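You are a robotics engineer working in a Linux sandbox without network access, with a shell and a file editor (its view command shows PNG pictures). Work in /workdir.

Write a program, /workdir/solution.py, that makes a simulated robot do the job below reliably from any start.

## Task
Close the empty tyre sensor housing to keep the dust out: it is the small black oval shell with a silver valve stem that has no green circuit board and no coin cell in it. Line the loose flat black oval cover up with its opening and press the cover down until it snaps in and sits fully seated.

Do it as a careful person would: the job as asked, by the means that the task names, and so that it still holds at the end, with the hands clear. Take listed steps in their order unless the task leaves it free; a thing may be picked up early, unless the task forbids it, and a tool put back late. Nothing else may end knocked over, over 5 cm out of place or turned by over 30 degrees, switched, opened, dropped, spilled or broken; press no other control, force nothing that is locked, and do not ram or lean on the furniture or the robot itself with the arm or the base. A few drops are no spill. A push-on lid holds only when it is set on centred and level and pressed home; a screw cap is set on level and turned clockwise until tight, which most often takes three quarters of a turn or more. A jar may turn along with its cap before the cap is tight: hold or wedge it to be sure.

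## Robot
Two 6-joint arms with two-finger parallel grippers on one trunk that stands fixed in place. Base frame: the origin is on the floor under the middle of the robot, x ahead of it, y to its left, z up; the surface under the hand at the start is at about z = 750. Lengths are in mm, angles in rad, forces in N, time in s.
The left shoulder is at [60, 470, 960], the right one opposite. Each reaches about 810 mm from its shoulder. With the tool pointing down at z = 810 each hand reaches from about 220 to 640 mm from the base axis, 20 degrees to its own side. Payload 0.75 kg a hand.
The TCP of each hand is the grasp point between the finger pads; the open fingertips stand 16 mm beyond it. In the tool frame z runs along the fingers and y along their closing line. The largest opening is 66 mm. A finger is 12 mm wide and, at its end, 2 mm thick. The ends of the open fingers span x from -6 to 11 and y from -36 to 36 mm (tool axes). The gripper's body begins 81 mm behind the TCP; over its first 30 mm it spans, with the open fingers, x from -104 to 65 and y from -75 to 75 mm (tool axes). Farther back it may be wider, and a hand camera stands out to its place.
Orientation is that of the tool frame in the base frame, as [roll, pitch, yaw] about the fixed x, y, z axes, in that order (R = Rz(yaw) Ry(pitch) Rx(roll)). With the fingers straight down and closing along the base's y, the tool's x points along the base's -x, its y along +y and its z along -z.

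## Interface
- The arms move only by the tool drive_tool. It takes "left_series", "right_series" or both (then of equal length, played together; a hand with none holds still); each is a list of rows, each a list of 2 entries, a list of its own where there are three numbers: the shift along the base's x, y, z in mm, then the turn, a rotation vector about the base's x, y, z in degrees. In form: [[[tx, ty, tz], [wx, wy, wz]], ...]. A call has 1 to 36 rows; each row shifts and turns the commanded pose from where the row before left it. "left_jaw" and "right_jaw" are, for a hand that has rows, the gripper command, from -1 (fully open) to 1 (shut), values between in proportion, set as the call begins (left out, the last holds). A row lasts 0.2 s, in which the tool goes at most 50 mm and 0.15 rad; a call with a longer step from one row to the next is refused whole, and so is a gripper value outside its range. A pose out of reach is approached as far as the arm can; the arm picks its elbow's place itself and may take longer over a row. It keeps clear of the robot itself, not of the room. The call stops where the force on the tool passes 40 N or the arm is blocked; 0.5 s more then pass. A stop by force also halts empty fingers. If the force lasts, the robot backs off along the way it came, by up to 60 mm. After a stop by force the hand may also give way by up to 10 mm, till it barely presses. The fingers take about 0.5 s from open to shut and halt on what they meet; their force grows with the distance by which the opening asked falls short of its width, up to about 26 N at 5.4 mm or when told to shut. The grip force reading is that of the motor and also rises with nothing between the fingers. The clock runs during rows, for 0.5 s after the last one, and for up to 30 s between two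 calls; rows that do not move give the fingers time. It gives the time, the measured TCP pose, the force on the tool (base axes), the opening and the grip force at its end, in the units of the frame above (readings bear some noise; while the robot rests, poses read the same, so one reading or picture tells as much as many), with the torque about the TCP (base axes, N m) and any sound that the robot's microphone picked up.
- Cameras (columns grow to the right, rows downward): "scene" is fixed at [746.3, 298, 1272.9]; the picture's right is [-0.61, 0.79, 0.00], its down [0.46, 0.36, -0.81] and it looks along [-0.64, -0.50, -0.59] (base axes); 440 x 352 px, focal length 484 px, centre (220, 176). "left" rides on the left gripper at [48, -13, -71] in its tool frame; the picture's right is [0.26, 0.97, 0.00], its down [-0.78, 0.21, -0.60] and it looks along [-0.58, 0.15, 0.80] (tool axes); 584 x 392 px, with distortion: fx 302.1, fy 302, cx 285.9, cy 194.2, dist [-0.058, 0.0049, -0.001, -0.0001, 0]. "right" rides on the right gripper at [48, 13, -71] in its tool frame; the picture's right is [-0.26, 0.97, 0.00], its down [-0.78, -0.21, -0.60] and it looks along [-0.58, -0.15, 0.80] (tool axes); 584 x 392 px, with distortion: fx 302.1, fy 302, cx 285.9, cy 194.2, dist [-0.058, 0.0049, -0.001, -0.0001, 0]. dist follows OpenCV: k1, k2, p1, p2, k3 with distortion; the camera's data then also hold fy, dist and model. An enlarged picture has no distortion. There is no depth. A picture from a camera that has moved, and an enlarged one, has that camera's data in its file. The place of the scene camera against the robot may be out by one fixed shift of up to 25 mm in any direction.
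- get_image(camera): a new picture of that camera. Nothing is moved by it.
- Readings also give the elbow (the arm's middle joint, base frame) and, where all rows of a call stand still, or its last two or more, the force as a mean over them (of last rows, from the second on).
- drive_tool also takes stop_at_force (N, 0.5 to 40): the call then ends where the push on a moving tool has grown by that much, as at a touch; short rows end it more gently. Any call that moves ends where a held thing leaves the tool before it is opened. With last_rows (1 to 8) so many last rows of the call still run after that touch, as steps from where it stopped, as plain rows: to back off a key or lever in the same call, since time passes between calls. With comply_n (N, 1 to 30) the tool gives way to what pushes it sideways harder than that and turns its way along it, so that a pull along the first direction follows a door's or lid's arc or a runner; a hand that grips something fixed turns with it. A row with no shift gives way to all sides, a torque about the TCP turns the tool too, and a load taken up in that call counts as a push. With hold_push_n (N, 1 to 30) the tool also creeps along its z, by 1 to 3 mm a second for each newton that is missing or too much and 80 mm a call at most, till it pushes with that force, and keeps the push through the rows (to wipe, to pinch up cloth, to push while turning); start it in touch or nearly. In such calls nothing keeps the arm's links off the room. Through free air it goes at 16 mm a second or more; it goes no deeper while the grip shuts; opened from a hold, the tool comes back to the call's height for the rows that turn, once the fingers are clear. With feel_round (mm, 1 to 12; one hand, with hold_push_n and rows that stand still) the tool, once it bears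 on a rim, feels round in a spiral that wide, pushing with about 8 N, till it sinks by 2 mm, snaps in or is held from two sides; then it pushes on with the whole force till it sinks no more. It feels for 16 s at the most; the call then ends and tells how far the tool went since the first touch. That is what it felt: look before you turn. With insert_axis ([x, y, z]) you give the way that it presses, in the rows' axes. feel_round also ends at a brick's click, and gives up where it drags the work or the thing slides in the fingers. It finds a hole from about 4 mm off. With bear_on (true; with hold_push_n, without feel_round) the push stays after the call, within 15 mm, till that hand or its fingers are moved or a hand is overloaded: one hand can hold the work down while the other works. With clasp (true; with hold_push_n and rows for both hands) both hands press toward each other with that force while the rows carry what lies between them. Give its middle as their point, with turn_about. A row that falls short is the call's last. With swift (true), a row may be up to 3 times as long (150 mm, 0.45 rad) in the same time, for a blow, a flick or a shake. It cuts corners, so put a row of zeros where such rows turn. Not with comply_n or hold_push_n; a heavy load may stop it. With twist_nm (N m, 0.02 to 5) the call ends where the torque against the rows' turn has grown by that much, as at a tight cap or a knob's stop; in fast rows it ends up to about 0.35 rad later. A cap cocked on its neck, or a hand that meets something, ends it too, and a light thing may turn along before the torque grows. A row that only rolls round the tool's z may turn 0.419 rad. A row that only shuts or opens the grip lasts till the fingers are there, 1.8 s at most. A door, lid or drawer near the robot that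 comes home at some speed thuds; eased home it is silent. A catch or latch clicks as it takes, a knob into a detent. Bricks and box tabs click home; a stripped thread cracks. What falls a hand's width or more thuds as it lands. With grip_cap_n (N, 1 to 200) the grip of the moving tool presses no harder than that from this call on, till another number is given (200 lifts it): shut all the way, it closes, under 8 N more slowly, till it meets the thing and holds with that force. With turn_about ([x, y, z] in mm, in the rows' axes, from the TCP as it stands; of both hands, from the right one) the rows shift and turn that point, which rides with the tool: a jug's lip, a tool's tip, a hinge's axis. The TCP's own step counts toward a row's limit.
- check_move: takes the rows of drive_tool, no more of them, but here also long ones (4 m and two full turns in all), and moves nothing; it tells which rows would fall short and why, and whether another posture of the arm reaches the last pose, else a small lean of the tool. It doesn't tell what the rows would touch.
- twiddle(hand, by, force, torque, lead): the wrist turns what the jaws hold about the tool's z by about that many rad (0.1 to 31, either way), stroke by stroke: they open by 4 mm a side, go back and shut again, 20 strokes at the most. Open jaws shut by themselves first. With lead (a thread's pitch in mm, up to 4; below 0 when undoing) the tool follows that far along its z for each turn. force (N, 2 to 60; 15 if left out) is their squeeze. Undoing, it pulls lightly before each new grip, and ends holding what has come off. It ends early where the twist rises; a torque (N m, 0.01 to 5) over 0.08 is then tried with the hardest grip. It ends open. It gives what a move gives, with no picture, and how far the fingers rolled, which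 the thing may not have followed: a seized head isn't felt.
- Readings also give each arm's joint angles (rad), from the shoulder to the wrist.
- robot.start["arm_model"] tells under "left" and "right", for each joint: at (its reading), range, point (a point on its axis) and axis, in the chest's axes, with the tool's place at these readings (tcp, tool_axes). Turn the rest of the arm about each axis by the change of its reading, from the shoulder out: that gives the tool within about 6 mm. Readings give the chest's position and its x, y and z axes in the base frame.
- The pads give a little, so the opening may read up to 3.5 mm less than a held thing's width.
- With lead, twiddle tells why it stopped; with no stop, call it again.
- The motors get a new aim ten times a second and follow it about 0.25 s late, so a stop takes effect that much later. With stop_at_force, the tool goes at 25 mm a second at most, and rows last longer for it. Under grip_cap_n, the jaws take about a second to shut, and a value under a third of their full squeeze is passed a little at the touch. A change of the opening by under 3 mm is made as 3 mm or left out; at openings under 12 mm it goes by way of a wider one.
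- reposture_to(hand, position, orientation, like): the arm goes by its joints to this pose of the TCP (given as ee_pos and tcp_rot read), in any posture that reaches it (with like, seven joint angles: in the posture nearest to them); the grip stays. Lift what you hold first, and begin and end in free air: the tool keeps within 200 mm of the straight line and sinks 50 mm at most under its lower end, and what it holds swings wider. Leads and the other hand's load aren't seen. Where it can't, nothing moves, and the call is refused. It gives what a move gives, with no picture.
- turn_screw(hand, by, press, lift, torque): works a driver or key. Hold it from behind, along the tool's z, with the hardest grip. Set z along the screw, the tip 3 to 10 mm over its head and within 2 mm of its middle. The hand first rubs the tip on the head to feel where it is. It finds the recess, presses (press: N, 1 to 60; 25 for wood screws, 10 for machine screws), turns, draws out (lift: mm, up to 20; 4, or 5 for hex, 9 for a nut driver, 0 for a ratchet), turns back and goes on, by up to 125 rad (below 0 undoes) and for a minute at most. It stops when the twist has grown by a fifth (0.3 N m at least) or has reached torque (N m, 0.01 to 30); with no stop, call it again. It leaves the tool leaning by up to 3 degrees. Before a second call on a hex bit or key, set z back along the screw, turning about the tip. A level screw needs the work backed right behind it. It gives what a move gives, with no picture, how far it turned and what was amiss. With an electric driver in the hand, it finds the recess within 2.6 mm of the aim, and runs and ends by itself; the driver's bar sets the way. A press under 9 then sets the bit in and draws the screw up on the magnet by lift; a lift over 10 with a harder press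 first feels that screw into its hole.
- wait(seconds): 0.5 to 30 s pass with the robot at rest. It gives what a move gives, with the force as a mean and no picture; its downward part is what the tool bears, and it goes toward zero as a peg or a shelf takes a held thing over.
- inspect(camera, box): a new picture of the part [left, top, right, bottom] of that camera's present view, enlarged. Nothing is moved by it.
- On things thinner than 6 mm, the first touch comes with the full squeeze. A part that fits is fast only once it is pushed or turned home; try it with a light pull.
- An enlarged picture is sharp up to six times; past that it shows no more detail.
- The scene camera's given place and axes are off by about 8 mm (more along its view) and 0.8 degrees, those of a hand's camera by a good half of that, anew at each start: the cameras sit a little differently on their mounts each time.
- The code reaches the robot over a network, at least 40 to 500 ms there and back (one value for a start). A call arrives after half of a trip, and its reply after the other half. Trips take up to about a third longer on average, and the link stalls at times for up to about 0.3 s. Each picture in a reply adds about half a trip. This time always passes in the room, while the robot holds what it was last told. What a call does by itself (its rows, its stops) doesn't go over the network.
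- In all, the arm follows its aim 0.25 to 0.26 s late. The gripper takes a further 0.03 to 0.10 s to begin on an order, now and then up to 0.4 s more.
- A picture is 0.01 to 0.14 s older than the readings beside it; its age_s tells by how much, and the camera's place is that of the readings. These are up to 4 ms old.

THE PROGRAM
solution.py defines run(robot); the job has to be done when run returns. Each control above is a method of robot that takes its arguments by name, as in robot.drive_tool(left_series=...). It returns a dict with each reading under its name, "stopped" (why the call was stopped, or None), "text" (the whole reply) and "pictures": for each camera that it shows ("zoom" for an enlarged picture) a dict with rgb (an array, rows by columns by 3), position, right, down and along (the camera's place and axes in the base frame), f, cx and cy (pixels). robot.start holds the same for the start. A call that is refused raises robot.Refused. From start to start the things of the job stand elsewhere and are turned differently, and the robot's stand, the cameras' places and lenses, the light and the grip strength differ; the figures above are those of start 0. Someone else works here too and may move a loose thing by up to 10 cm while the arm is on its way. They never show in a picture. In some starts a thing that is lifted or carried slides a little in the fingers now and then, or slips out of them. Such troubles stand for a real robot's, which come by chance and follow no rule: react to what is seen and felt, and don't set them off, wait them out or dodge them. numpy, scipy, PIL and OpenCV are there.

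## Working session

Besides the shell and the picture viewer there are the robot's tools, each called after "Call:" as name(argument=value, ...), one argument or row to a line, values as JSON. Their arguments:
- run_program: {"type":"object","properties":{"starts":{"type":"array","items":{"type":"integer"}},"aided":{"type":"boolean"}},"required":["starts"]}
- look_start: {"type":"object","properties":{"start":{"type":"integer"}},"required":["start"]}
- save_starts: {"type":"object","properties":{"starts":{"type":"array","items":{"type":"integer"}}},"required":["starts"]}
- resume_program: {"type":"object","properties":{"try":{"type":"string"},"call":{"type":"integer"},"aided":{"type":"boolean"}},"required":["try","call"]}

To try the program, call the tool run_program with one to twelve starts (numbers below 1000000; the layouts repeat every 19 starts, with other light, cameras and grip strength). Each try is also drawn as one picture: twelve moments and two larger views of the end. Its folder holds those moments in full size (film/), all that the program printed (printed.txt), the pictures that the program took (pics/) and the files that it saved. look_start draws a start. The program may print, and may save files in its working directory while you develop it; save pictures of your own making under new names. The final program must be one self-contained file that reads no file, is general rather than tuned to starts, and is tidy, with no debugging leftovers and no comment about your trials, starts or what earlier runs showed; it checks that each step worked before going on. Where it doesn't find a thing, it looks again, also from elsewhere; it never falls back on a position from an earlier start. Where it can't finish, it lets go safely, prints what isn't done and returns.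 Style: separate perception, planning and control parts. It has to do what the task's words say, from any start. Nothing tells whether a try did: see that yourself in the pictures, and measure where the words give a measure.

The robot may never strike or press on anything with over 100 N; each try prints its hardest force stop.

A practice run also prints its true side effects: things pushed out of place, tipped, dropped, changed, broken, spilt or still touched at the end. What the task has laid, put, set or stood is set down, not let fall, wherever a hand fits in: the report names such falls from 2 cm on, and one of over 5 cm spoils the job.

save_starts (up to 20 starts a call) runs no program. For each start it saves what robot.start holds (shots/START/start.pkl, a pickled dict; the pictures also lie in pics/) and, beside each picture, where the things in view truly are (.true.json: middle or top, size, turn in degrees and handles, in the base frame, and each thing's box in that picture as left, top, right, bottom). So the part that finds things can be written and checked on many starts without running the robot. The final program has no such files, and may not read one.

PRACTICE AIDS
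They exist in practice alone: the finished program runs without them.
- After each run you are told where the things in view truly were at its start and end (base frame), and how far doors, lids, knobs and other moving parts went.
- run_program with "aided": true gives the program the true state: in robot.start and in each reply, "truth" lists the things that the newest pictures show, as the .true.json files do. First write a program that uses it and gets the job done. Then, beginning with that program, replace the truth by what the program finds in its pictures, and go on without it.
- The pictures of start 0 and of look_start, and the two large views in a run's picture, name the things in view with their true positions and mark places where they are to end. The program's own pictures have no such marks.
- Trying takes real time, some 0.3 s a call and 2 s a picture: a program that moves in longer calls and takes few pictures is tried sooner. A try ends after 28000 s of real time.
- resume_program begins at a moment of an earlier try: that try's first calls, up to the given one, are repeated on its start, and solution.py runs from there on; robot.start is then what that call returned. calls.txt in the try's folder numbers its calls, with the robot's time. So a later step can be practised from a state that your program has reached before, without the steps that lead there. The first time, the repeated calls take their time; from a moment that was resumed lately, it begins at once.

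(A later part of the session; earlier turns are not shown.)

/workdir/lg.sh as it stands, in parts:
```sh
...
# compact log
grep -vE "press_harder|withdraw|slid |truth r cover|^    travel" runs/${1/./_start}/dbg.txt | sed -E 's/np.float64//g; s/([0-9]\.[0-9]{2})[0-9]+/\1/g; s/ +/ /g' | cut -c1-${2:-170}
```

Call:
run_program(
  starts=[0,1,3,4,5,6,8,9,10,14,16,18],
  aided=true,
)

```text
start 0: the program ran to its end; ended at 423 s after 387 calls; force stops 0; side effects: none; picture: runs/052_start0/film.png
truly, at the start (base frame, mm): empty sensor housing middle [390.0, -135.0, 763.0], turned 67.0 degrees; valve nut middle [380.0, -127.0, 764.0], turned to 0.0 degrees (shut 0.0, open 720.0); sensor cover middle [450.0, 100.0, 751.0], turned -90.0 degrees; spares box lid middle [670.0, 176.0, 898.0], turned to -0.0 degrees (shut 0.0, open 150.0); old coin cell middle [650.0, -156.0, 753.0], turned -77.0 degrees; sensor board middle [656.0, -180.0, 753.0], turned -77.0 degrees; spares box middle [672.0, 185.0, 825.0], turned -21.0 degrees; zip bag flap middle [676.0, -56.0, 752.0], turned to -0.0 degrees (shut 0.0, open 120.0); zip bag middle [687.0, -70.0, 753.0], turned -90.0 degrees; new coin cell middle [699.0, -84.0, 753.0], turned 28.0 degrees; zip bag flap middle [716.0, -157.0, 752.0], turned to -0.0 degrees (shut 0.0, open 120.0)
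truly, at the end (base frame, mm): empty sensor housing middle [388.0, -133.0, 763.0], turned 63.0 degrees; sensor cover middle [405.0, -142.0, 761.0], turned -116.0 degrees; valve nut middle [378.0, -124.0, 764.0], turned to 0.0 degrees (shut 0.0, open 720.0); nail brush middle [540.0, 430.0, 767.0], turned -115.0 degrees; bare sensor board middle [572.0, -547.0, 753.0], turned -95.0 degrees; tester button middle [600.0, -593.0, 774.0], slid to -0.0 (shut 0.0, open 2.0)
truly, parts that move: valve nut turns from 0 (shut) to 720 (open) degrees: 0 at the start, 0 to 0 on the way, 0 at the end; spares box lid turns from 0 (shut) to 150 (open) degrees: -0 at the start, -0 to -0 on the way, -0 at the end; zip bag flap turns from 0 (shut) to 120 (open) degrees: -0 at the start, -0 to -0 on the way, -0 at the end; zip bag flap turns from 0 (shut) to 120 (open) degrees: -0 at the start, -0 to -0 on the way, -0 at the end; zip bag flap turns from 0 (shut) to 120 (open) degrees: -0 at the start, -0 to -0 on the way, -0 at the end; lamp switch slides from 0 (shut) to 12 (open) mm: 12 at the start, 12 to 12 on the way, 12 at the end; tester button slides from 0 (shut) to 2 (open) mm: -0 at the start, -0 to -0 on the way, -0 at the end; zip bag flap turns from 0 (shut) to 120 (open) degrees: -0 at the start, -0 to -0 on the way, -0 at the end
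Setback: the right arm stopped in row 4 (right hand): the held thing left the tool; the commanded pose is now the measured one.
Setback: DROPPED.
Setback: the cover sits badly in the fingers.
Setback: the right arm stopped in row 4 (right hand): the held thing left the tool; the commanded pose is now the measured one.

start 1: the program ran to its end; ended at 332 s after 279 calls; force stops 0; side effects: none; picture: runs/052_start1/film.png
truly, at the start (base frame, mm): empty sensor housing middle [283.0, -98.0, 763.0], turned 52.0 degrees; valve nut middle [275.0, -88.0, 764.0], turned to 0.0 degrees (shut 0.0, open 720.0); spares box lid middle [620.0, 226.0, 898.0], turned to -0.0 degrees (shut 0.0, open 150.0); sensor cover middle [400.0, 150.0, 751.0], turned -90.0 degrees; spares box middle [622.0, 234.0, 825.0], turned -21.0 degrees; old coin cell middle [600.0, -106.0, 753.0], turned -77.0 degrees; sensor board middle [606.0, -131.0, 753.0], turned -77.0 degrees; zip bag flap middle [626.0, -6.0, 752.0], turned to -0.0 degrees (shut 0.0, open 120.0); zip bag middle [637.0, -20.0, 753.0], turned -90.0 degrees; new coin cell middle [649.0, -35.0, 753.0], turned 28.0 degrees; nail brush middle [490.0, 480.0, 767.0], turned -115.0 degrees; thread spool middle [664.0, 218.0, 774.0], turned -90.0 degrees; zip bag flap middle [666.0, -107.0, 752.0], turned to -0.0 degrees (shut 0.0, open 120.0); zip bag middle [675.0, -121.0, 753.0], turned -90.0 degrees; new coin cell middle [684.0, -87.0, 755.0], turned -66.0 degrees; new coin cell middle [688.0, -134.0, 753.0], turned -132.0 degrees
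truly, at the end (base frame, mm): empty sensor housing middle [283.0, -98.0, 763.0], turned 52.0 degrees; lamp switch middle [283.0, 636.0, 786.0], slid to 12.0 (shut 0.0, open 12.0); nail brush middle [490.0, 480.0, 767.0], turned -115.0 degrees; sensor cover middle [298.0, -110.0, 761.0], turned -128.0 degrees; valve nut middle [275.0, -87.0, 764.0], turned to 0.0 degrees (shut 0.0, open 720.0); bare sensor board middle [522.0, -497.0, 753.0], turned -95.0 degrees; tester button middle [550.0, -543.0, 774.0], slid to -0.0 (shut 0.0, open 2.0); spares box lid middle [620.0, 226.0, 898.0], turned to -0.0 degrees (shut 0.0, open 150.0); spares box middle [622.0, 234.0, 825.0], turned -21.0 degrees; cell tester middle [600.0, -535.0, 764.0], turned -90.0 degrees; sponge middle [565.0, 620.0, 766.0]
truly, parts that move: valve nut turns from 0 (shut) to 720 (open) degrees: 0 at the start, 0 to 0 on the way, 0 at the end; spares box lid turns from 0 (shut) to 150 (open) degrees: -0 at the start, -0 to -0 on the way, -0 at the end; zip bag flap turns from 0 (shut) to 120 (open) degrees: -0 at the start, -0 to -0 on the way, -0 at the end; zip bag flap turns from 0 (shut) to 120 (open) degrees: -0 at the start, -0 to -0 on the way, -0 at the end; lamp switch slides from 0 (shut) to 12 (open) mm: 12 at the start, 12 to 12 on the way, 12 at the end; tester button slides from 0 (shut) to 2 (open) mm: -0 at the start, -0 to -0 on the way, -0 at the end; zip bag flap turns from 0 (shut) to 120 (open) degrees: -0 at the start, -0 to -0 on the way, -0 at the end; valve nut turns from 0 (shut) to 720 (open) degrees: 0 at the start, 0 to 0 on the way, 0 at the end
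Setback: the left arm stopped in row 6 (left hand): the held thing left the tool; the commanded pose is now the measured one.
Setback: DROPPED.
Setback: the cover is not where it was.

start 3: the program ran to its end; ended at 393 s after 324 calls; force stops 2, the hardest at 40 N; side effects: none; picture: runs/052_start3/film.png
truly, at the start (base frame, mm): empty sensor housing middle [376.0, -116.0, 763.0], turned 152.0 degrees; sensor cover middle [400.0, 100.0, 751.0], turned -90.0 degrees; spares box lid middle [620.0, 176.0, 898.0], turned to -0.0 degrees (shut 0.0, open 150.0); valve nut middle [367.0, -126.0, 764.0], turned to 0.0 degrees (shut 0.0, open 720.0); spares box middle [622.0, 184.0, 825.0], turned -21.0 degrees; thread spool middle [664.0, 168.0, 774.0], turned -90.0 degrees; nail brush middle [490.0, 430.0, 767.0], turned -115.0 degrees; old coin cell middle [600.0, -156.0, 753.0], turned -77.0 degrees; zip bag flap middle [626.0, -56.0, 752.0], turned to -0.0 degrees (shut 0.0, open 120.0); sensor board middle [606.0, -181.0, 753.0], turned -77.0 degrees; zip bag middle [637.0, -70.0, 753.0], turned -90.0 degrees; old coin cell middle [696.0, -13.0, 755.0], turned -83.0 degrees; new coin cell middle [649.0, -85.0, 753.0], turned 28.0 degrees; open tyre sensor middle [716.0, -24.0, 763.0], turned -83.0 degrees; sensor board middle [699.0, -38.0, 755.0], turned -83.0 degrees; zip bag flap middle [666.0, -157.0, 752.0], turned to -0.0 degrees (shut 0.0, open 120.0)
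truly, at the end (base frame, mm): empty sensor housing middle [376.0, -116.0, 763.0], turned 152.0 degrees; nail brush middle [490.0, 430.0, 767.0], turned -115.0 degrees; valve nut middle [367.0, -126.0, 764.0], turned to 0.0 degrees (shut 0.0, open 720.0); bare sensor board middle [522.0, -547.0, 753.0], turned -95.0 degrees; sponge middle [565.0, 570.0, 766.0]; cell tester middle [600.0, -585.0, 764.0], turned -90.0 degrees
truly, parts that move: spares box lid turns from 0 (shut) to 150 (open) degrees: -0 at the start, -0 to -0 on the way, -0 at the end; valve nut turns from 0 (shut) to 720 (open) degrees: 0 at the start, 0 to 0 on the way, 0 at the end; zip bag flap turns from 0 (shut) to 120 (open) degrees: -0 at the start, -0 to -0 on the way, -0 at the end; zip bag flap turns from 0 (shut) to 120 (open) degrees: -0 at the start, -0 to -0 on the way, -0 at the end; lamp switch slides from 0 (shut) to 12 (open) mm: 12 at the start, 12 to 12 on the way, 12 at the end; tester button slides from 0 (shut) to 2 (open) mm: -0 at the start, -0 to -0 on the way, -0 at the end; zip bag flap turns from 0 (shut) to 120 (open) degrees: -0 at the start, -0 to -0 on the way, -0 at the end; valve nut turns from 0 (shut) to 720 (open) degrees: 0 at the start, 0 to 0 on the way, 0 at the end
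Setback: the left arm stopped in row 4 (left hand): the held thing left the tool; the commanded pose is now the measured one.
Setback: the right arm stopped in row 4 (right hand): the held thing left the tool; the commanded pose is now the measured one.
Setback: the right arm stopped in row 4 (right hand): the held thing left the tool; the commanded pose is now the measured one.
Setback: DROPPED.
Setback: the left arm fell short.
Setback: the left arm fell short.
Setback: the left arm fell short.
Setback: the left arm fell short.
Setback: the left arm fell short.
Setback: the left arm fell short.
Setback: the left arm stopped in row 3 (left hand): the force on the tool passed its limit at 40 N (the readings are from after the stop); the commanded pose is now the measured one.
Setback: the left arm stopped in row 3 (left hand): the force on the tool passed its limit at 40 N (the readings are from after the stop); the commanded pose is now the measured one.
Not done: the cover has not snapped into the housing.

start 4: the program ran to its end; ended at 230 s after 202 calls; force stops 0; side effects: housing empty was pushed out of place; picture: runs/052_start4/film.png
truly, at the start (base frame, mm): empty sensor housing middle [381.0, -95.0, 763.0], turned -102.0 degrees; sensor cover middle [400.0, 100.0, 751.0], turned -90.0 degrees; spares box lid middle [620.0, 176.0, 898.0], turned to -0.0 degrees (shut 0.0, open 150.0); spares box middle [622.0, 184.0, 825.0], turned -21.0 degrees; valve nut middle [393.0, -101.0, 764.0], turned to 0.0 degrees (shut 0.0, open 720.0); old coin cell middle [600.0, -156.0, 753.0], turned -77.0 degrees; zip bag flap middle [626.0, -56.0, 752.0], turned to -0.0 degrees (shut 0.0, open 120.0); sensor board middle [606.0, -181.0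, 753.0], turned -77.0 degrees; zip bag middle [637.0, -70.0, 753.0], turned -90.0 degrees; old coin cell middle [696.0, -13.0, 755.0], turned -83.0 degrees; new coin cell middle [649.0, -85.0, 753.0], turned 28.0 degrees; open tyre sensor middle [716.0, -24.0, 763.0], turned -83.0 degrees; sensor board middle [699.0, -38.0, 755.0], turned -83.0 degrees
truly, at the end (base frame, mm): empty sensor housing middle [424.0, -62.0, 763.0], turned -121.0 degrees; nail brush middle [490.0, 430.0, 767.0], turned -115.0 degrees; bare sensor board middle [522.0, -547.0, 753.0], turned -95.0 degrees; valve nut middle [433.0, -71.0, 764.0], turned to 0.0 degrees (shut 0.0, open 720.0); sensor cover middle [407.0, -52.0, 761.0], turned -120.0 degrees; sponge middle [565.0, 570.0, 766.0]; spares box lid middle [620.0, 176.0, 898.0], turned to -0.0 degrees (shut 0.0, open 150.0); marker pen middle [490.0, 680.0, 759.0], turned -15.0 degrees; spares box middle [622.0, 184.0, 825.0], turned -21.0 degrees
truly, parts that move: spares box lid turns from 0 (shut) to 150 (open) degrees: -0 at the start, -0 to -0 on the way, -0 at the end; valve nut turns from 0 (shut) to 720 (open) degrees: 0 at the start, 0 to 0 on the way, 0 at the end; zip bag flap turns from 0 (shut) to 120 (open) degrees: -0 at the start, -0 to -0 on the way, -0 at the end; lamp switch slides from 0 (shut) to 12 (open) mm: 12 at the start, 12 to 12 on the way, 12 at the end; tester button slides from 0 (shut) to 2 (open) mm: -0 at the start, -0 to -0 on the way, -0 at the end; zip bag flap turns from 0 (shut) to 120 (open) degrees: -0 at the start, -0 to -0 on the way, -0 at the end; zip bag flap turns from 0 (shut) to 120 (open) degrees: -0 at the start, -0 to -0 on the way, -0 at the end; valve nut turns from 0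 (shut) to 720 (open) degrees: 0 at the start, 0 to 0 on the way, 0 at the end
Setback: the right arm stopped in row 9 (right hand): the held thing left the tool; the commanded pose is now the measured one.

start 5: the program ran to its end; ended at 421 s after 308 calls; force stops 0; side effects: none; picture: runs/052_start5/film.png
truly, at the start (base frame, mm): empty sensor housing middle [326.0, 21.0, 763.0], turned 22.0 degrees; valve nut middle [324.0, 34.0, 764.0], turned to 0.0 degrees (shut 0.0, open 720.0); sensor cover middle [450.0, 100.0, 751.0], turned -90.0 degrees; nail brush middle [540.0, 430.0, 767.0], turned -115.0 degrees; spares box lid middle [670.0, 176.0, 898.0], turned to -0.0 degrees (shut 0.0, open 150.0); spares box middle [672.0, 184.0, 825.0], turned -21.0 degrees; old coin cell middle [650.0, -156.0, 753.0], turned -77.0 degrees; sensor board middle [656.0, -181.0, 753.0], turned -77.0 degrees; zip bag flap middle [676.0, -56.0, 752.0], turned to -0.0 degrees (shut 0.0, open 120.0); zip bag middle [687.0, -70.0, 753.0], turned -90.0 degrees; sponge middle [615.0, 570.0, 766.0]; new coin cell middle [699.0, -85.0, 753.0], turned 28.0 degrees
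truly, at the end (base frame, mm): empty sensor housing middle [326.0, 22.0, 763.0], turned 23.0 degrees; nail brush middle [540.0, 430.0, 767.0], turned -115.0 degrees; valve nut middle [324.0, 35.0, 764.0], turned to -0.0 degrees (shut 0.0, open 720.0); bare sensor board middle [572.0, -547.0, 753.0], turned -95.0 degrees; sensor cover middle [333.0, 4.0, 761.0], turned 22.0 degrees; tester button middle [600.0, -593.0, 774.0], slid to -0.0 (shut 0.0, open 2.0)
truly, parts that move: valve nut turns from 0 (shut) to 720 (open) degrees: 0 at the start, 0 to 0 on the way, -0 at the end; spares box lid turns from 0 (shut) to 150 (open) degrees: -0 at the start, -0 to -0 on the way, -0 at the end; zip bag flap turns from 0 (shut) to 120 (open) degrees: -0 at the start, -0 to -0 on the way, -0 at the end; lamp switch slides from 0 (shut) to 12 (open) mm: 12 at the start, 12 to 12 on the way, 12 at the end; tester button slides from 0 (shut) to 2 (open) mm: -0 at the start, -0 to -0 on the way, -0 at the end; valve nut turns from 0 (shut) to 720 (open) degrees: 0 at the start, 0 to 0 on the way, 0 at the end; valve nut turns from 0 (shut) to 720 (open) degrees: 0 at the start, 0 to 0 on the way, 0 at the end; zip bag flap turns from 0 (shut) to 120 (open) degrees: -0 at the start, -0 to -0 on the way, -0 at the end
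Setback: DROPPED.
Setback: the fingers missed the cover at the housing.
Setback: the fingers missed the cover at the housing.
Setback: the fingers missed the cover at the housing.

start 6: the program ran to its end; ended at 394 s after 264 calls; force stops 0; side effects: none; picture: runs/052_start6/film.png
truly, at the start (base frame, mm): empty sensor housing middle [364.0, -33.0, 763.0], turned 93.0 degrees; valve nut middle [351.0, -31.0, 764.0], turned to 0.0 degrees (shut 0.0, open 720.0); sensor cover middle [400.0, 150.0, 751.0], turned -90.0 degrees; spares box lid middle [620.0, 226.0, 898.0], turned to -0.0 degrees (shut 0.0, open 150.0); spares box middle [622.0, 234.0, 825.0], turned -21.0 degrees; old coin cell middle [600.0, -106.0, 753.0], turned -77.0 degrees; sensor board middle [606.0, -131.0, 753.0], turned -77.0 degrees; zip bag flap middle [626.0, -6.0, 752.0], turned to -0.0 degrees (shut 0.0, open 120.0); zip bag middle [637.0, -20.0, 753.0], turned -90.0 degrees; new coin cell middle [649.0, -35.0, 753.0], turned 28.0 degrees; thread spool middle [664.0, 218.0, 774.0], turned -90.0 degrees; nail brush middle [490.0, 480.0, 767.0], turned -115.0 degrees; zip bag flap middle [666.0, -107.0, 752.0], turned to -0.0 degrees (shut 0.0, open 120.0); new coin cell middle [684.0, -87.0, 755.0], turned -66.0 degrees; zip bag middle [675.0, -121.0, 753.0], turned -90.0 degrees; zip bag middle [699.0, -73.0, 755.0], turned -90.0 degrees
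truly, at the end (base frame, mm): empty sensor housing middle [365.0, -33.0, 763.0], turned 96.0 degrees; bare sensor board middle [522.0, -497.0, 753.0], turned -95.0 degrees; tester button middle [550.0, -543.0, 774.0], slid to -0.0 (shut 0.0, open 2.0); spares box lid middle [620.0, 226.0, 898.0], turned to -0.0 degrees (shut 0.0, open 150.0); new coin cell middle [511.0, -602.0, 753.0], turned -50.0 degrees; valve nut middle [351.0, -31.0, 764.0], turned to 0.0 degrees (shut 0.0, open 720.0); sensor cover middle [384.0, -31.0, 761.0], turned -84.0 degrees; spares box middle [622.0, 234.0, 825.0], turned -21.0 degrees; cell tester middle [600.0, -535.0, 764.0], turned -90.0 degrees; reader switch middle [559.0, -630.0, 777.0], slid to 0.0 (shut 0.0, open 12.0)
truly, parts that move: valve nut turns from 0 (shut) to 720 (open) degrees: 0 at the start, 0 to 0 on the way, 0 at the end; spares box lid turns from 0 (shut) to 150 (open) degrees: -0 at the start, -0 to -0 on the way, -0 at the end; zip bag flap turns from 0 (shut) to 120 (open) degrees: -0 at the start, -0 to -0 on the way, -0 at the end; zip bag flap turns from 0 (shut) to 120 (open) degrees: -0 at the start, -0 to -0 on the way, -0 at the end; lamp switch slides from 0 (shut) to 12 (open) mm: 12 at the start, 12 to 12 on the way, 12 at the end; tester button slides from 0 (shut) to 2 (open) mm: -0 at the start, -0 to -0 on the way, -0 at the end; reader switch slides from 0 (shut) to 12 (open) mm: 0 at the start, 0 to 0 on the way, 0 at the end; valve nut turns from 0 (shut) to 720 (open) degrees: 0 at the start, 0 to 0 on the way, 0 at the end
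Setback: the left arm stopped in row 6 (left hand): the held thing left the tool; the commanded pose is now the measured one.
Setback: the cover lies too near the housing.
Setback: DROPPED.

start 8: the program ran to its end; ended at 453 s after 384 calls; force stops 0; side effects: none; picture: runs/052_start8/film.png
truly, at the start (base frame, mm): empty sensor housing middle [342.0, -159.0, 763.0], turned 59.0 degrees; sensor cover middle [400.0, 50.0, 751.0], turned -90.0 degrees; spares box lid middle [620.0, 126.0, 898.0], turned to -0.0 degrees (shut 0.0, open 150.0); spares box middle [622.0, 134.0, 825.0], turned -21.0 degrees; valve nut middle [332.0, -150.0, 764.0], turned to 0.0 degrees (shut 0.0, open 720.0); nail brush middle [490.0, 380.0, 767.0], turned -115.0 degrees; old coin cell middle [600.0, -206.0, 753.0], turned -77.0 degrees; sensor board middle [606.0, -231.0, 753.0], turned -77.0 degrees; zip bag flap middle [626.0, -106.0, 752.0], turned to -0.0 degrees (shut 0.0, open 120.0); zip bag middle [637.0, -120.0, 753.0], turned -90.0 degrees; old coin cell middle [696.0, -63.0, 755.0], turned -83.0 degrees; new coin cell middle [649.0, -135.0, 753.0], turned 28.0 degrees; open tyre sensor middle [716.0, -74.0, 763.0], turned -83.0 degrees; sensor board middle [699.0, -88.0, 755.0], turned -83.0 degrees; zip bag flap middle [666.0, -207.0, 752.0], turned to -0.0 degrees (shut 0.0, open 120.0); zip bag middle [675.0, -221.0, 753.0], turned -90.0 degrees
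truly, at the end (base frame, mm): empty sensor housing middle [343.0, -159.0, 763.0], turned 60.0 degrees; lamp switch middle [283.0, 536.0, 786.0], slid to 12.0 (shut 0.0, open 12.0); nail brush middle [490.0, 380.0, 767.0], turned -115.0 degrees; sensor cover middle [359.0, -168.0, 761.0], turned -120.0 degrees; valve nut middle [333.0, -149.0, 764.0], turned to 0.0 degrees (shut 0.0, open 720.0); sponge middle [565.0, 520.0, 766.0]; marker pen middle [490.0, 630.0, 759.0], turned -15.0 degrees; bare sensor board middle [522.0, -597.0, 753.0], turned -95.0 degrees; sensor board middle [606.0, -231.0, 753.0], turned -77.0 degrees; old coin cell middle [600.0, -206.0, 753.0], turned -77.0 degrees
truly, parts that move: spares box lid turns from 0 (shut) to 150 (open) degrees: -0 at the start, -0 to -0 on the way, -0 at the end; valve nut turns from 0 (shut) to 720 (open) degrees: 0 at the start, 0 to 0 on the way, 0 at the end; zip bag flap turns from 0 (shut) to 120 (open) degrees: -0 at the start, -0 to -0 on the way, -0 at the end; zip bag flap turns from 0 (shut) to 120 (open) degrees: -0 at the start, -0 to -0 on the way, -0 at the end; lamp switch slides from 0 (shut) to 12 (open) mm: 12 at the start, 12 to 12 on the way, 12 at the end; zip bag flap turns from 0 (shut) to 120 (open) degrees: -0 at the start, -0 to -0 on the way, -0 at the end; zip bag flap turns from 0 (shut) to 120 (open) degrees: -0 at the start, -0 to -0 on the way, -0 at the end; tester button slides from 0 (shut) to 2 (open) mm: -0 at the start, -0 to -0 on the way, -0 at the end
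Setback: DROPPED.

start 9: the program ran to its end; ended at 332 s after 291 calls; force stops 0; side effects: none; picture: runs/052_start9/film.png
truly, at the start (base frame, mm): empty sensor housing middle [376.0, -121.0, 763.0], turned -171.0 degrees; valve nut middle [375.0, -134.0, 764.0], turned to 0.0 degrees (shut 0.0, open 720.0); sensor cover middle [400.0, 150.0, 751.0], turned -90.0 degrees; spares box lid middle [620.0, 226.0, 898.0], turned to -0.0 degrees (shut 0.0, open 150.0); sensor board middle [606.0, -131.0, 753.0], turned -77.0 degrees; old coin cell middle [600.0, -106.0, 753.0], turned -77.0 degrees; spares box middle [622.0, 234.0, 825.0], turned -21.0 degrees; zip bag flap middle [666.0, -107.0, 752.0], turned to -0.0 degrees (shut 0.0, open 120.0); zip bag middle [675.0, -121.0, 753.0], turned -90.0 degrees; new coin cell middle [688.0, -134.0, 753.0], turned -132.0 degrees; new coin cell middle [684.0, -87.0, 755.0], turned -66.0 degrees; zip bag middle [699.0, -73.0, 755.0], turned -90.0 degrees; bare sensor board middle [522.0, -497.0, 753.0], turned -95.0 degrees; zip bag flap middle [710.0, -61.0, 755.0], turned to -0.0 degrees (shut 0.0, open 120.0); thread spool middle [664.0, 218.0, 774.0], turned -90.0 degrees; zip bag middle [730.0, -133.0, 753.0], turned -90.0 degrees
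truly, at the end (base frame, mm): empty sensor housing middle [376.0, -121.0, 763.0], turned -170.0 degrees; nail brush middle [490.0, 480.0, 767.0], turned -115.0 degrees; valve nut middle [375.0, -134.0, 764.0], turned to 0.0 degrees (shut 0.0, open 720.0); bare sensor board middle [522.0, -497.0, 753.0], turned -95.0 degrees; sensor cover middle [373.0, -102.0, 761.0], turned -171.0 degrees; tester button middle [550.0, -543.0, 774.0], slid to -0.0 (shut 0.0, open 2.0); spares box lid middle [620.0, 226.0, 898.0], turned to -0.0 degrees (shut 0.0, open 150.0); new coin cell middle [511.0, -602.0, 753.0], turned -50.0 degrees; spares box middle [622.0, 234.0, 825.0], turned -21.0 degrees; cell tester middle [600.0, -535.0, 764.0], turned -90.0 degrees; sponge middle [565.0, 620.0, 766.0]
truly, parts that move: valve nut turns from 0 (shut) to 720 (open) degrees: 0 at the start, 0 to 0 on the way, 0 at the end; spares box lid turns from 0 (shut) to 150 (open) degrees: -0 at the start, -0 to -0 on the way, -0 at the end; zip bag flap turns from 0 (shut) to 120 (open) degrees: -0 at the start, -0 to -0 on the way, -0 at the end; zip bag flap turns from 0 (shut) to 120 (open) degrees: -0 at the start, -0 to -0 on the way, -0 at the end; lamp switch slides from 0 (shut) to 12 (open) mm: 12 at the start, 12 to 12 on the way, 12 at the end; tester button slides from 0 (shut) to 2 (open) mm: -0 at the start, -0 to -0 on the way, -0 at the end; valve nut turns from 0 (shut) to 720 (open) degrees: 0 at the start, 0 to 0 on the way, 0 at the end; zip bag flap turns from 0 (shut) to 120 (open) degrees: -0 at the start, -0 to -0 on the way, -0 at the end
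Setback: DROPPED.
Setback: the right arm stopped in row 9 (right hand): the held thing left the tool; the commanded pose is now the measured one.
Setback: the cover sits badly in the fingers.
Setback: the right arm stopped in row 4 (right hand): the held thing left the tool; the commanded pose is now the measured one.

start 10: the program ran to its end; ended at 963 s after 882 calls; force stops 0; side effects: cover tipped; housing empty was pushed out of place; picture: runs/052_start10/film.png
truly, at the start (base frame, mm): empty sensor housing middle [334.0, 29.0, 763.0], turned -104.0 degrees; valve nut middle [345.0, 23.0, 764.0], turned to 0.0 degrees (shut 0.0, open 720.0); sensor cover middle [400.0, 100.0, 751.0], turned -90.0 degrees; spares box lid middle [620.0, 176.0, 898.0], turned to -0.0 degrees (shut 0.0, open 150.0); nail brush middle [490.0, 430.0, 767.0], turned -115.0 degrees; spares box middle [622.0, 184.0, 825.0], turned -21.0 degrees; thread spool middle [629.0, 203.0, 774.0], turned -90.0 degrees; old coin cell middle [600.0, -156.0, 753.0], turned -77.0 degrees; zip bag flap middle [626.0, -56.0, 752.0], turned to -0.0 degrees (shut 0.0, open 120.0); sensor board middle [606.0, -181.0, 753.0], turned -77.0 degrees; zip bag middle [637.0, -70.0, 753.0], turned -90.0 degrees; new coin cell middle [649.0, -85.0, 753.0], turned 28.0 degrees; sponge middle [565.0, 570.0, 766.0]; zip bag flap middle [666.0, -157.0, 752.0], turned to -0.0 degrees (shut 0.0, open 120.0); old coin cell middle [696.0, -13.0, 755.0], turned -83.0 degrees; new coin cell middle [684.0, -137.0, 755.0], turned -66.0 degrees
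truly, at the end (base frame, mm): empty sensor housing middle [325.0, 25.0, 763.0], turned -163.0 degrees; lamp switch middle [283.0, 586.0, 786.0], slid to 12.0 (shut 0.0, open 12.0); nail brush middle [490.0, 430.0, 767.0], turned -115.0 degrees; bare sensor board middle [522.0, -547.0, 753.0], turned -95.0 degrees; sensor cover middle [326.0, 45.0, 770.0], turned -142.0 degrees; tester button middle [550.0, -593.0, 774.0], slid to -0.0 (shut 0.0, open 2.0); sponge middle [565.0, 570.0, 766.0]; spares box lid middle [620.0, 176.0, 898.0], turned to -0.0 degrees (shut 0.0, open 150.0); valve nut middle [326.0, 12.0, 764.0], turned to 0.0 degrees (shut 0.0, open 720.0); marker pen middle [490.0, 680.0, 759.0], turned -15.0 degrees; spares box middle [622.0, 184.0, 825.0], turned -21.0 degrees
truly, parts that move: valve nut turns from 0 (shut) to 720 (open) degrees: 0 at the start, 0 to 0 on the way, 0 at the end; spares box lid turns from 0 (shut) to 150 (open) degrees: -0 at the start, -0 to -0 on the way, -0 at the end; zip bag flap turns from 0 (shut) to 120 (open) degrees: -0 at the start, -0 to -0 on the way, -0 at the end; zip bag flap turns from 0 (shut) to 120 (open) degrees: -0 at the start, -0 to -0 on the way, -0 at the end; lamp switch slides from 0 (shut) to 12 (open) mm: 12 at the start, 12 to 12 on the way, 12 at the end; tester button slides from 0 (shut) to 2 (open) mm: -0 at the start, -0 to -0 on the way, -0 at the end; zip bag flap turns from 0 (shut) to 120 (open) degrees: -0 at the start, -0 to -0 on the way, -0 at the end; valve nut turns from 0 (shut) to 720 (open) degrees: 0 at the start, 0 to 0 on the way, 0 at the end
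Setback: DROPPED.
Setback: the fingers missed the cover at the housing.
Setback: the fingers missed the cover at the housing.
Setback: the fingers missed the cover at the housing.
Setback: the fingers missed the cover at the housing.
Setback: the cover was not found.
Setback: the cover was not found.
Setback: the cover was not found.
Setback: the cover was not found.
Setback: the cover was not found.
Setback: the cover was not found.
Setback: the cover was not found.
Not done: the cover has not snapped into the housing.

start 14: the program ran to its end; ended at 519 s after 432 calls; force stops 0; side effects: none; picture: runs/052_start14/film.png
truly, at the start (base frame, mm): empty sensor housing middle [423.0, -122.0, 763.0], turned -167.0 degrees; valve nut middle [423.0, -135.0, 764.0], turned to 0.0 degrees (shut 0.0, open 720.0); sensor cover middle [400.0, 100.0, 751.0], turned -90.0 degrees; spares box lid middle [620.0, 176.0, 898.0], turned to -0.0 degrees (shut 0.0, open 150.0); old coin cell middle [600.0, -156.0, 753.0], turned -77.0 degrees; sensor board middle [606.0, -180.0, 753.0], turned -77.0 degrees; spares box middle [622.0, 185.0, 825.0], turned -21.0 degrees; zip bag flap middle [626.0, -56.0, 752.0], turned to -0.0 degrees (shut 0.0, open 120.0); zip bag flap middle [666.0, -157.0, 752.0], turned to -0.0 degrees (shut 0.0, open 120.0); new coin cell middle [649.0, -84.0, 753.0], turned 28.0 degrees; zip bag middle [637.0, -70.0, 753.0], turned -90.0 degrees; zip bag middle [675.0, -171.0, 753.0], turned -90.0 degrees; nail brush middle [490.0, 430.0, 767.0], turned -115.0 degrees; new coin cell middle [684.0, -137.0, 755.0], turned -65.0 degrees; thread spool middle [664.0, 168.0, 774.0], turned -90.0 degrees; new coin cell middle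 [688.0, -184.0, 753.0], turned -132.0 degrees
truly, at the end (base frame, mm): empty sensor housing middle [422.0, -128.0, 763.0], turned -169.0 degrees; lamp switch middle [283.0, 586.0, 786.0], slid to 12.0 (shut 0.0, open 12.0); nail brush middle [490.0, 430.0, 767.0], turned -115.0 degrees; valve nut middle [421.0, -142.0, 764.0], turned to 0.0 degrees (shut 0.0, open 720.0); sensor cover middle [419.0, -110.0, 761.0], turned -169.0 degrees; bare sensor board middle [522.0, -547.0, 753.0], turned -95.0 degrees; tester button middle [550.0, -593.0, 774.0], slid to -0.0 (shut 0.0, open 2.0); sponge middle [565.0, 570.0, 766.0]; spares box lid middle [621.0, 184.0, 898.0], turned to -0.0 degrees (shut 0.0, open 150.0); new coin cell middle [511.0, -652.0, 753.0], turned -50.0 degrees; marker pen middle [490.0, 680.0, 759.0], turned -15.0 degrees; spares box middle [623.0, 192.0, 825.0], turned -24.0 degrees
truly, parts that move: valve nut turns from 0 (shut) to 720 (open) degrees: 0 at the start, 0 to 0 on the way, 0 at the end; spares box lid turns from 0 (shut) to 150 (open) degrees: -0 at the start, -0 to -0 on the way, -0 at the end; zip bag flap turns from 0 (shut) to 120 (open) degrees: -0 at the start, -0 to -0 on the way, -0 at the end; zip bag flap turns from 0 (shut) to 120 (open) degrees: -0 at the start, -0 to -0 on the way, -0 at the end; zip bag flap turns from 0 (shut) to 120 (open) degrees: -0 at the start, -0 to -0 on the way, -0 at the end; lamp switch slides from 0 (shut) to 12 (open) mm: 12 at the start, 12 to 12 on the way, 12 at the end; tester button slides from 0 (shut) to 2 (open) mm: -0 at the start, -0 to -0 on the way, -0 at the end; zip bag flap turns from 0 (shut) to 120 (open) degrees: -0 at the start, -0 to -0 on the way, -0 at the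 end
Setback: DROPPED.
Setback: the cover lies askew on the housing.

start 16: the program ran to its end; ended at 235 s after 190 calls; force stops 0; side effects: none; picture: runs/052_start16/film.png
truly, at the start (base frame, mm): empty sensor housing middle [370.0, -152.0, 763.0], turned -121.0 degrees; valve nut middle [380.0, -161.0, 764.0], turned to 0.0 degrees (shut 0.0, open 720.0); sensor cover middle [400.0, 50.0, 751.0], turned -90.0 degrees; old coin cell middle [600.0, -206.0, 753.0], turned -77.0 degrees; sensor board middle [606.0, -230.0, 753.0], turned -77.0 degrees; spares box lid middle [620.0, 126.0, 898.0], turned to -0.0 degrees (shut 0.0, open 150.0); zip bag flap middle [666.0, -207.0, 752.0], turned to -0.0 degrees (shut 0.0, open 120.0); new coin cell middle [649.0, -134.0, 753.0], turned 28.0 degrees; zip bag middle [675.0, -221.0, 753.0], turned -90.0 degrees; spares box middle [622.0, 135.0, 825.0], turned -21.0 degrees; new coin cell middle [688.0, -234.0, 753.0], turned -132.0 degrees; new coin cell middle [684.0, -187.0, 755.0], turned -65.0 degrees; zip bag middle [699.0, -173.0, 755.0], turned -90.0 degrees; zip bag flap middle [710.0, -161.0, 755.0], turned to -0.0 degrees (shut 0.0, open 120.0); zip bag middle [730.0, -233.0, 753.0], turned -90.0 degrees; nail brush middle [490.0, 380.0, 767.0], turned -115.0 degrees
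truly, at the end (base frame, mm): empty sensor housing middle [371.0, -151.0, 763.0], turned -121.0 degrees; lamp switch middle [283.0, 536.0, 786.0], slid to 12.0 (shut 0.0, open 12.0); nail brush middle [490.0, 380.0, 767.0], turned -115.0 degrees; valve nut middle [380.0, -160.0, 764.0], turned to 0.0 degrees (shut 0.0, open 720.0); sensor cover middle [355.0, -141.0, 761.0], turned -121.0 degrees; sponge middle [565.0, 520.0, 766.0]; marker pen middle [490.0, 630.0, 759.0], turned -15.0 degrees; bare sensor board middle [522.0, -597.0, 753.0], turned -95.0 degrees
truly, parts that move: valve nut turns from 0 (shut) to 720 (open) degrees: 0 at the start, 0 to 0 on the way, 0 at the end; spares box lid turns from 0 (shut) to 150 (open) degrees: -0 at the start, -0 to -0 on the way, -0 at the end; zip bag flap turns from 0 (shut) to 120 (open) degrees: -0 at the start, -0 to -0 on the way, -0 at the end; zip bag flap turns from 0 (shut) to 120 (open) degrees: -0 at the start, -0 to -0 on the way, -0 at the end; lamp switch slides from 0 (shut) to 12 (open) mm: 12 at the start, 12 to 12 on the way, 12 at the end; tester button slides from 0 (shut) to 2 (open) mm: -0 at the start, -0 to -0 on the way, -0 at the end; valve nut turns from 0 (shut) to 720 (open) degrees: 0 at the start, 0 to 0 on the way, 0 at the end; valve nut turns from 0 (shut) to 720 (open) degrees: 0 at the start, 0 to 0 on the way, 0 at the end
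Setback: DROPPED.

start 18: the program ran to its end; ended at 468 s after 389 calls; force stops 0; side effects: none; picture: runs/052_start18/film.png
truly, at the start (base frame, mm): empty sensor housing middle [397.0, -160.0, 763.0], turned -141.0 degrees; valve nut middle [403.0, -172.0, 764.0], turned to 0.0 degrees (shut 0.0, open 720.0); sensor cover middle [400.0, 100.0, 751.0], turned -90.0 degrees; old coin cell middle [600.0, -156.0, 753.0], turned -77.0 degrees; sensor board middle [606.0, -181.0, 753.0], turned -77.0 degrees; spares box lid middle [620.0, 176.0, 898.0], turned to -0.0 degrees (shut 0.0, open 150.0); zip bag flap middle [666.0, -157.0, 752.0], turned to -0.0 degrees (shut 0.0, open 120.0); new coin cell middle [649.0, -85.0, 753.0], turned 28.0 degrees; zip bag middle [675.0, -171.0, 753.0], turned -90.0 degrees; new coin cell middle [684.0, -137.0, 755.0], turned -66.0 degrees; new coin cell middle [688.0, -184.0, 753.0], turned -132.0 degrees; spares box middle [622.0, 184.0, 825.0], turned -21.0 degrees; zip bag middle [699.0, -123.0, 755.0], turned -90.0 degrees; zip bag flap middle [710.0, -111.0, 755.0], turned to -0.0 degrees (shut 0.0, open 120.0)
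truly, at the end (base frame, mm): empty sensor housing middle [397.0, -159.0, 763.0], turned -140.0 degrees; lamp switch middle [283.0, 586.0, 786.0], slid to 12.0 (shut 0.0, open 12.0); nail brush middle [490.0, 430.0, 767.0], turned -115.0 degrees; valve nut middle [403.0, -171.0, 764.0], turned to 0.0 degrees (shut 0.0, open 720.0); sensor cover middle [385.0, -145.0, 761.0], turned -139.0 degrees; bare sensor board middle [522.0, -547.0, 753.0], turned -95.0 degrees; tester button middle [550.0, -593.0, 774.0], slid to -0.0 (shut 0.0, open 2.0); sponge middle [565.0, 570.0, 766.0]; spares box lid middle [620.0, 176.0, 898.0], turned to -0.0 degrees (shut 0.0, open 150.0); marker pen middle [490.0, 680.0, 759.0], turned -15.0 degrees; spares box middle [622.0, 184.0, 825.0], turned -21.0 degrees
truly, parts that move: valve nut turns from 0 (shut) to 720 (open) degrees: 0 at the start, 0 to 0 on the way, 0 at the end; spares box lid turns from 0 (shut) to 150 (open) degrees: -0 at the start, -0 to -0 on the way, -0 at the end; zip bag flap turns from 0 (shut) to 120 (open) degrees: -0 at the start, -0 to -0 on the way, -0 at the end; zip bag flap turns from 0 (shut) to 120 (open) degrees: -0 at the start, -0 to -0 on the way, -0 at the end; zip bag flap turns from 0 (shut) to 120 (open) degrees: -0 at the start, -0 to -0 on the way, -0 at the end; lamp switch slides from 0 (shut) to 12 (open) mm: 12 at the start, 12 to 12 on the way, 12 at the end; tester button slides from 0 (shut) to 2 (open) mm: -0 at the start, -0 to -0 on the way, -0 at the end; valve nut turns from 0 (shut) to 720 (open) degrees: 0 at the start, 0 to 0 on the way, 0 at the end
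Setback: DROPPED.
Setback: the fingers missed the cover at the housing.
Setback: the fingers missed the cover at the housing.
```

```bash
cd /workdir; f(){ sed -E 's/np.float64//g; s/([0-9]\.[0-9]{2})[0-9]+/\1/g; s/ +/ /g' | cut -c1-130; }; echo == 4; grep -E "truth|SETB|touch|grip |travel" runs/052_start4/dbg.txt | sed -n '18,90p' | f | grep -B4 -A3 "housing\|SETB" | head -60; echo == 3;  sed -n '/DROPPED/,$p' runs/052_start3/dbg.txt | grep -E "truth|SETB|touch|grip |travel" | head -24 | f; echo == 14;  sed -n '/DROPPED/,$p' runs/052_start14/dbg.txt | grep -E "truth|SETB|touch|travel" | head -34 | f
```

```text
== 4
 travel l [250. 380. 950.] 180 err [ 2.4 0.3 5.7 -0.9 -1.4 0.4]
 travel r [ 352. -139. 861.] -108 err [ 0.5 0.5 -1.4 -0.4 0.1 -0.3]
 truth r cover [337.0, 12.0, 751.0] -91.0 0 [750.0, 753.0]
 travel r [334. -36. 861.] -90 err [-4. -2.8 -2.9 -0.6 0.5 -0. ]
 truth housing [424.0, -62.0, 763.0] -121.0 0 [750.0, 776.0]
 travel r [338. -13. 799.] -96 err [-0.5 -1.6 -2. 0.2 0.2 0.2]
 travel r [337. -12. 774.] -97 err [-1.1 0.4 -1.3 -0.3 -0.1 0.2]
 travel r [336. -12. 765.] -97 err [-0.2 -0.3 -1.1 -0.2 0.2 -0.1]
--
 grip 0 -> 28.0 [-3.35 0.49 0.02]
 grip 0 -> 27.2 [0. 0.1 0.1]
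 truth r cover [337.0, 15.0, 789.0] -93.0 0 [788.0, 791.0]
 travel r [336. 20. 792.] -97 err [ 1. -1.9 2.1 -0.2 0.1 0. ]
SETBACK the right arm stopped in row 9 (right hand): the held thing left the tool; the commanded pose is now the measured one
 travel r [429. 25. 860.] -152 err [ 1.2 0.7 -7.2 -0.7 0.5 0.2]
 travel r [ 250. -110. 980.] 180 err [ 1. 0.5 2.1 0.7 -0.5 -0. ]
 truth r cover [402.0, 30.0, 751.0] -124.0 0 [750.0, 753.0]
== 3
SETBACK DROPPED
 travel r [488. -2. 792.] -149 err [ 0.3 0.4 -4.1 -0.1 0.2 -0. ]
 travel r [488. -2. 792.] -149 err [ 0. -0.1 -3.6 0. 0. 0. ]
 travel r [488. -2. 792.] -149 err [-0.4 -0.3 -1.8 -0.1 -0. -0. ]
 travel r [488. -2. 860.] -149 err [-0.7 -0.6 0.4 -0.1 0.1 -0. ]
 travel r [ 250. -110. 980.] 180 err [ 0.1 0.9 4.8 0.9 -0.4 0. ]
 truth r cover [503.0, 21.0, 751.0] -141.0 0 [750.0, 753.0]
 travel r [ 250. -380. 950.] 180 err [ 0.4 0.4 5.6 0.4 -1.2 -0. ]
 travel l [250. 110. 980.] 180 err [ 1.5 -0. -0.6 -0.1 0.4 -0.1]
 travel l [250. 380. 950.] 180 err [-1.3 -1.6 2.3 -0.1 -0.4 0. ]
 travel r [343. -93. 860.] 144 err [ 2.1 -0.5 -3.4 0. -0.1 0. ]
 travel r [ 250. -380. 950.] 180 err [-0.1 0.8 2.9 0.4 -0.6 0. ]
 travel l [473. -9. 861.] -142 err [ 1.1 1.7 -6.4 0.1 0.7 -0.1]
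 travel l [518. 2. 808.] -142 err [-0.7 2.8 -4.1 0.4 0.3 -0.2]
 travel l [516. 2. 785.] -142 err [ 7.5 -1.1 16.8 -0.4 -1.7 -0.3]
 grip 0 -> 0.0 [ 0.6 0.23 -0.8 ]
SETBACK the left arm fell short
SETBACK the left arm fell short
 travel l [521. -1. 860.] -141 err [ -3.4 3. -17. 1.1 1.5 0.3]
 travel l [517. 2. 860.] -140 err [-0.6 0.4 -8.1 0.4 0.5 0. ]
 travel l [250. 110. 980.] 180 err [-0.7 0.2 3.3 -0.6 -0.4 0.4]
 travel l [250. 380. 950.] 180 err [-0. 0.2 3.9 -0.4 -1. -0.1]
 travel r [ 250. -110. 980.] 180 err [ 1.3 -1.8 -4.2 -0.7 0.2 -0.2]
 travel r [343. -94. 860.] 144 err [-2.3 0.4 -1.6 -0.2 0.3 0.4]
== 14
SETBACK DROPPED
 travel r [511. 21. 792.] -42 err [-0.3 0. -4.4 -0.2 0.2 -0. ]
 travel r [511. 21. 792.] -42 err [ 0.8 0.6 -1.4 0.2 -0.1 0. ]
 travel r [511. 22. 860.] -42 err [-0.9 -0.7 -4.1 -0.3 0.2 -0.1]
 travel r [ 250. -110. 980.] 180 err [ 1.9 0.7 6.2 0.9 -0.6 0.1]
 truth r cover [497.0, 37.0, 751.0] -40.0 0 [750.0, 753.0]
 travel r [ 377. -125. 858.] -171 err [-3.1 0.1 3. 0.1 -0.1 -0.1]
 travel r [ 250. -380. 950.] 180 err [ 1.7 -1.3 3.2 0.4 -0.9 0.1]
 travel l [476. 46. 861.] 135 err [ 1.8 0.3 -2.1 0.2 0.5 0.1]
 travel l [506. 23. 809.] 140 err [ 1.1 1.1 0.3 0.3 0.2 -0.1]
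 travel l [505. 23. 786.] 140 err [ 1.1 0.3 1.2 0. -0.1 -0. ]
 travel l [524. 6. 766.] 140 err [-0.9 -1. 0.3 -0.1 -0.2 -0.2]
 travel l [524. 5. 761.] 139 err [ 1. -0.1 0.8 -0. -0.3 0. ]
 touch moved [ 5.65 -5.44 -10.79 -0.15 -0.17 0.12] z 750.9 [-17.64, 18.37, 5.6]
 touch moved [-17.96 17.61 0.21 -2.37 -2.26 -0.03] z 751.11 [13.26, -13.85, 9.68]
 travel l [503. 26. 792.] 139 err [ 0.4 -0.4 -0.1 -0.3 -0.2 0. ]
 travel l [503. 25. 860.] 139 err [-2.1 1.8 -5.3 0.6 0.5 -0. ]
 travel l [423. 102. 858.] 139 err [-0.7 0.1 1.9 -0.3 0.1 0. ]
 truth r cover [480.0, 53.0, 751.0] -40.0 0 [750.0, 753.0]
 travel l [489. 40. 812.] 140 err [ 1.5 0.6 -0.1 0. -0.1 -0.1]
 travel l [489. 38. 785.] 140 err [-1.3 -0.3 2.5 0. -0. -0. ]
 travel l [508. 22. 765.] 140 err [ 0.1 -0.7 -0.5 -0.1 0.1 0.2]
 travel l [508. 22. 761.] 140 err [-0.4 -0.5 1.2 -0.2 -0.1 0.1]
 touch moved [ 2.14 -1.35 -12. 0.18 0.21 -0.13] z 750.3 [-13.15, 12.24, 6.38]
 touch moved [-9.14 8.35 0.04 -1.85 -1.59 -0.05] z 750.34 [9.26, -10.52, 9.06]
 travel l [499. 33. 792.] 140 err [-1.3 1.8 -5.4 0.5 0.3 0. ]
 travel l [498. 35. 792.] 140 err [ 0.2 -0.2 -2.1 0. 0. 0. ]
 travel l [498. 35. 860.] 140 err [ 0.5 -0.8 -1.4 -0.1 -0.1 0. ]
 travel l [424. 102. 858.] 140 err [ 0.2 -1.1 5. -0.3 -0. -0.2]
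 truth r cover [472.0, 59.0, 751.0] -39.0 0 [750.0, 753.0]
 travel l [460. 70. 797.] 141 err [-0.3 1.9 2.6 -0.1 -0. 0.4]
 travel l [459. 70. 769.] 141 err [-1. 0.2 -1.2 0.3 0.3 -0.3]
 travel l [459. 70. 759.] 141 err [ 0.6 -0.9 0.1 0. -0.3 -0. ]
 travel l [458. 71. 753.] 140 err [ 0.5 -0.4 -0. -0.1 -0.2 0. ]
```

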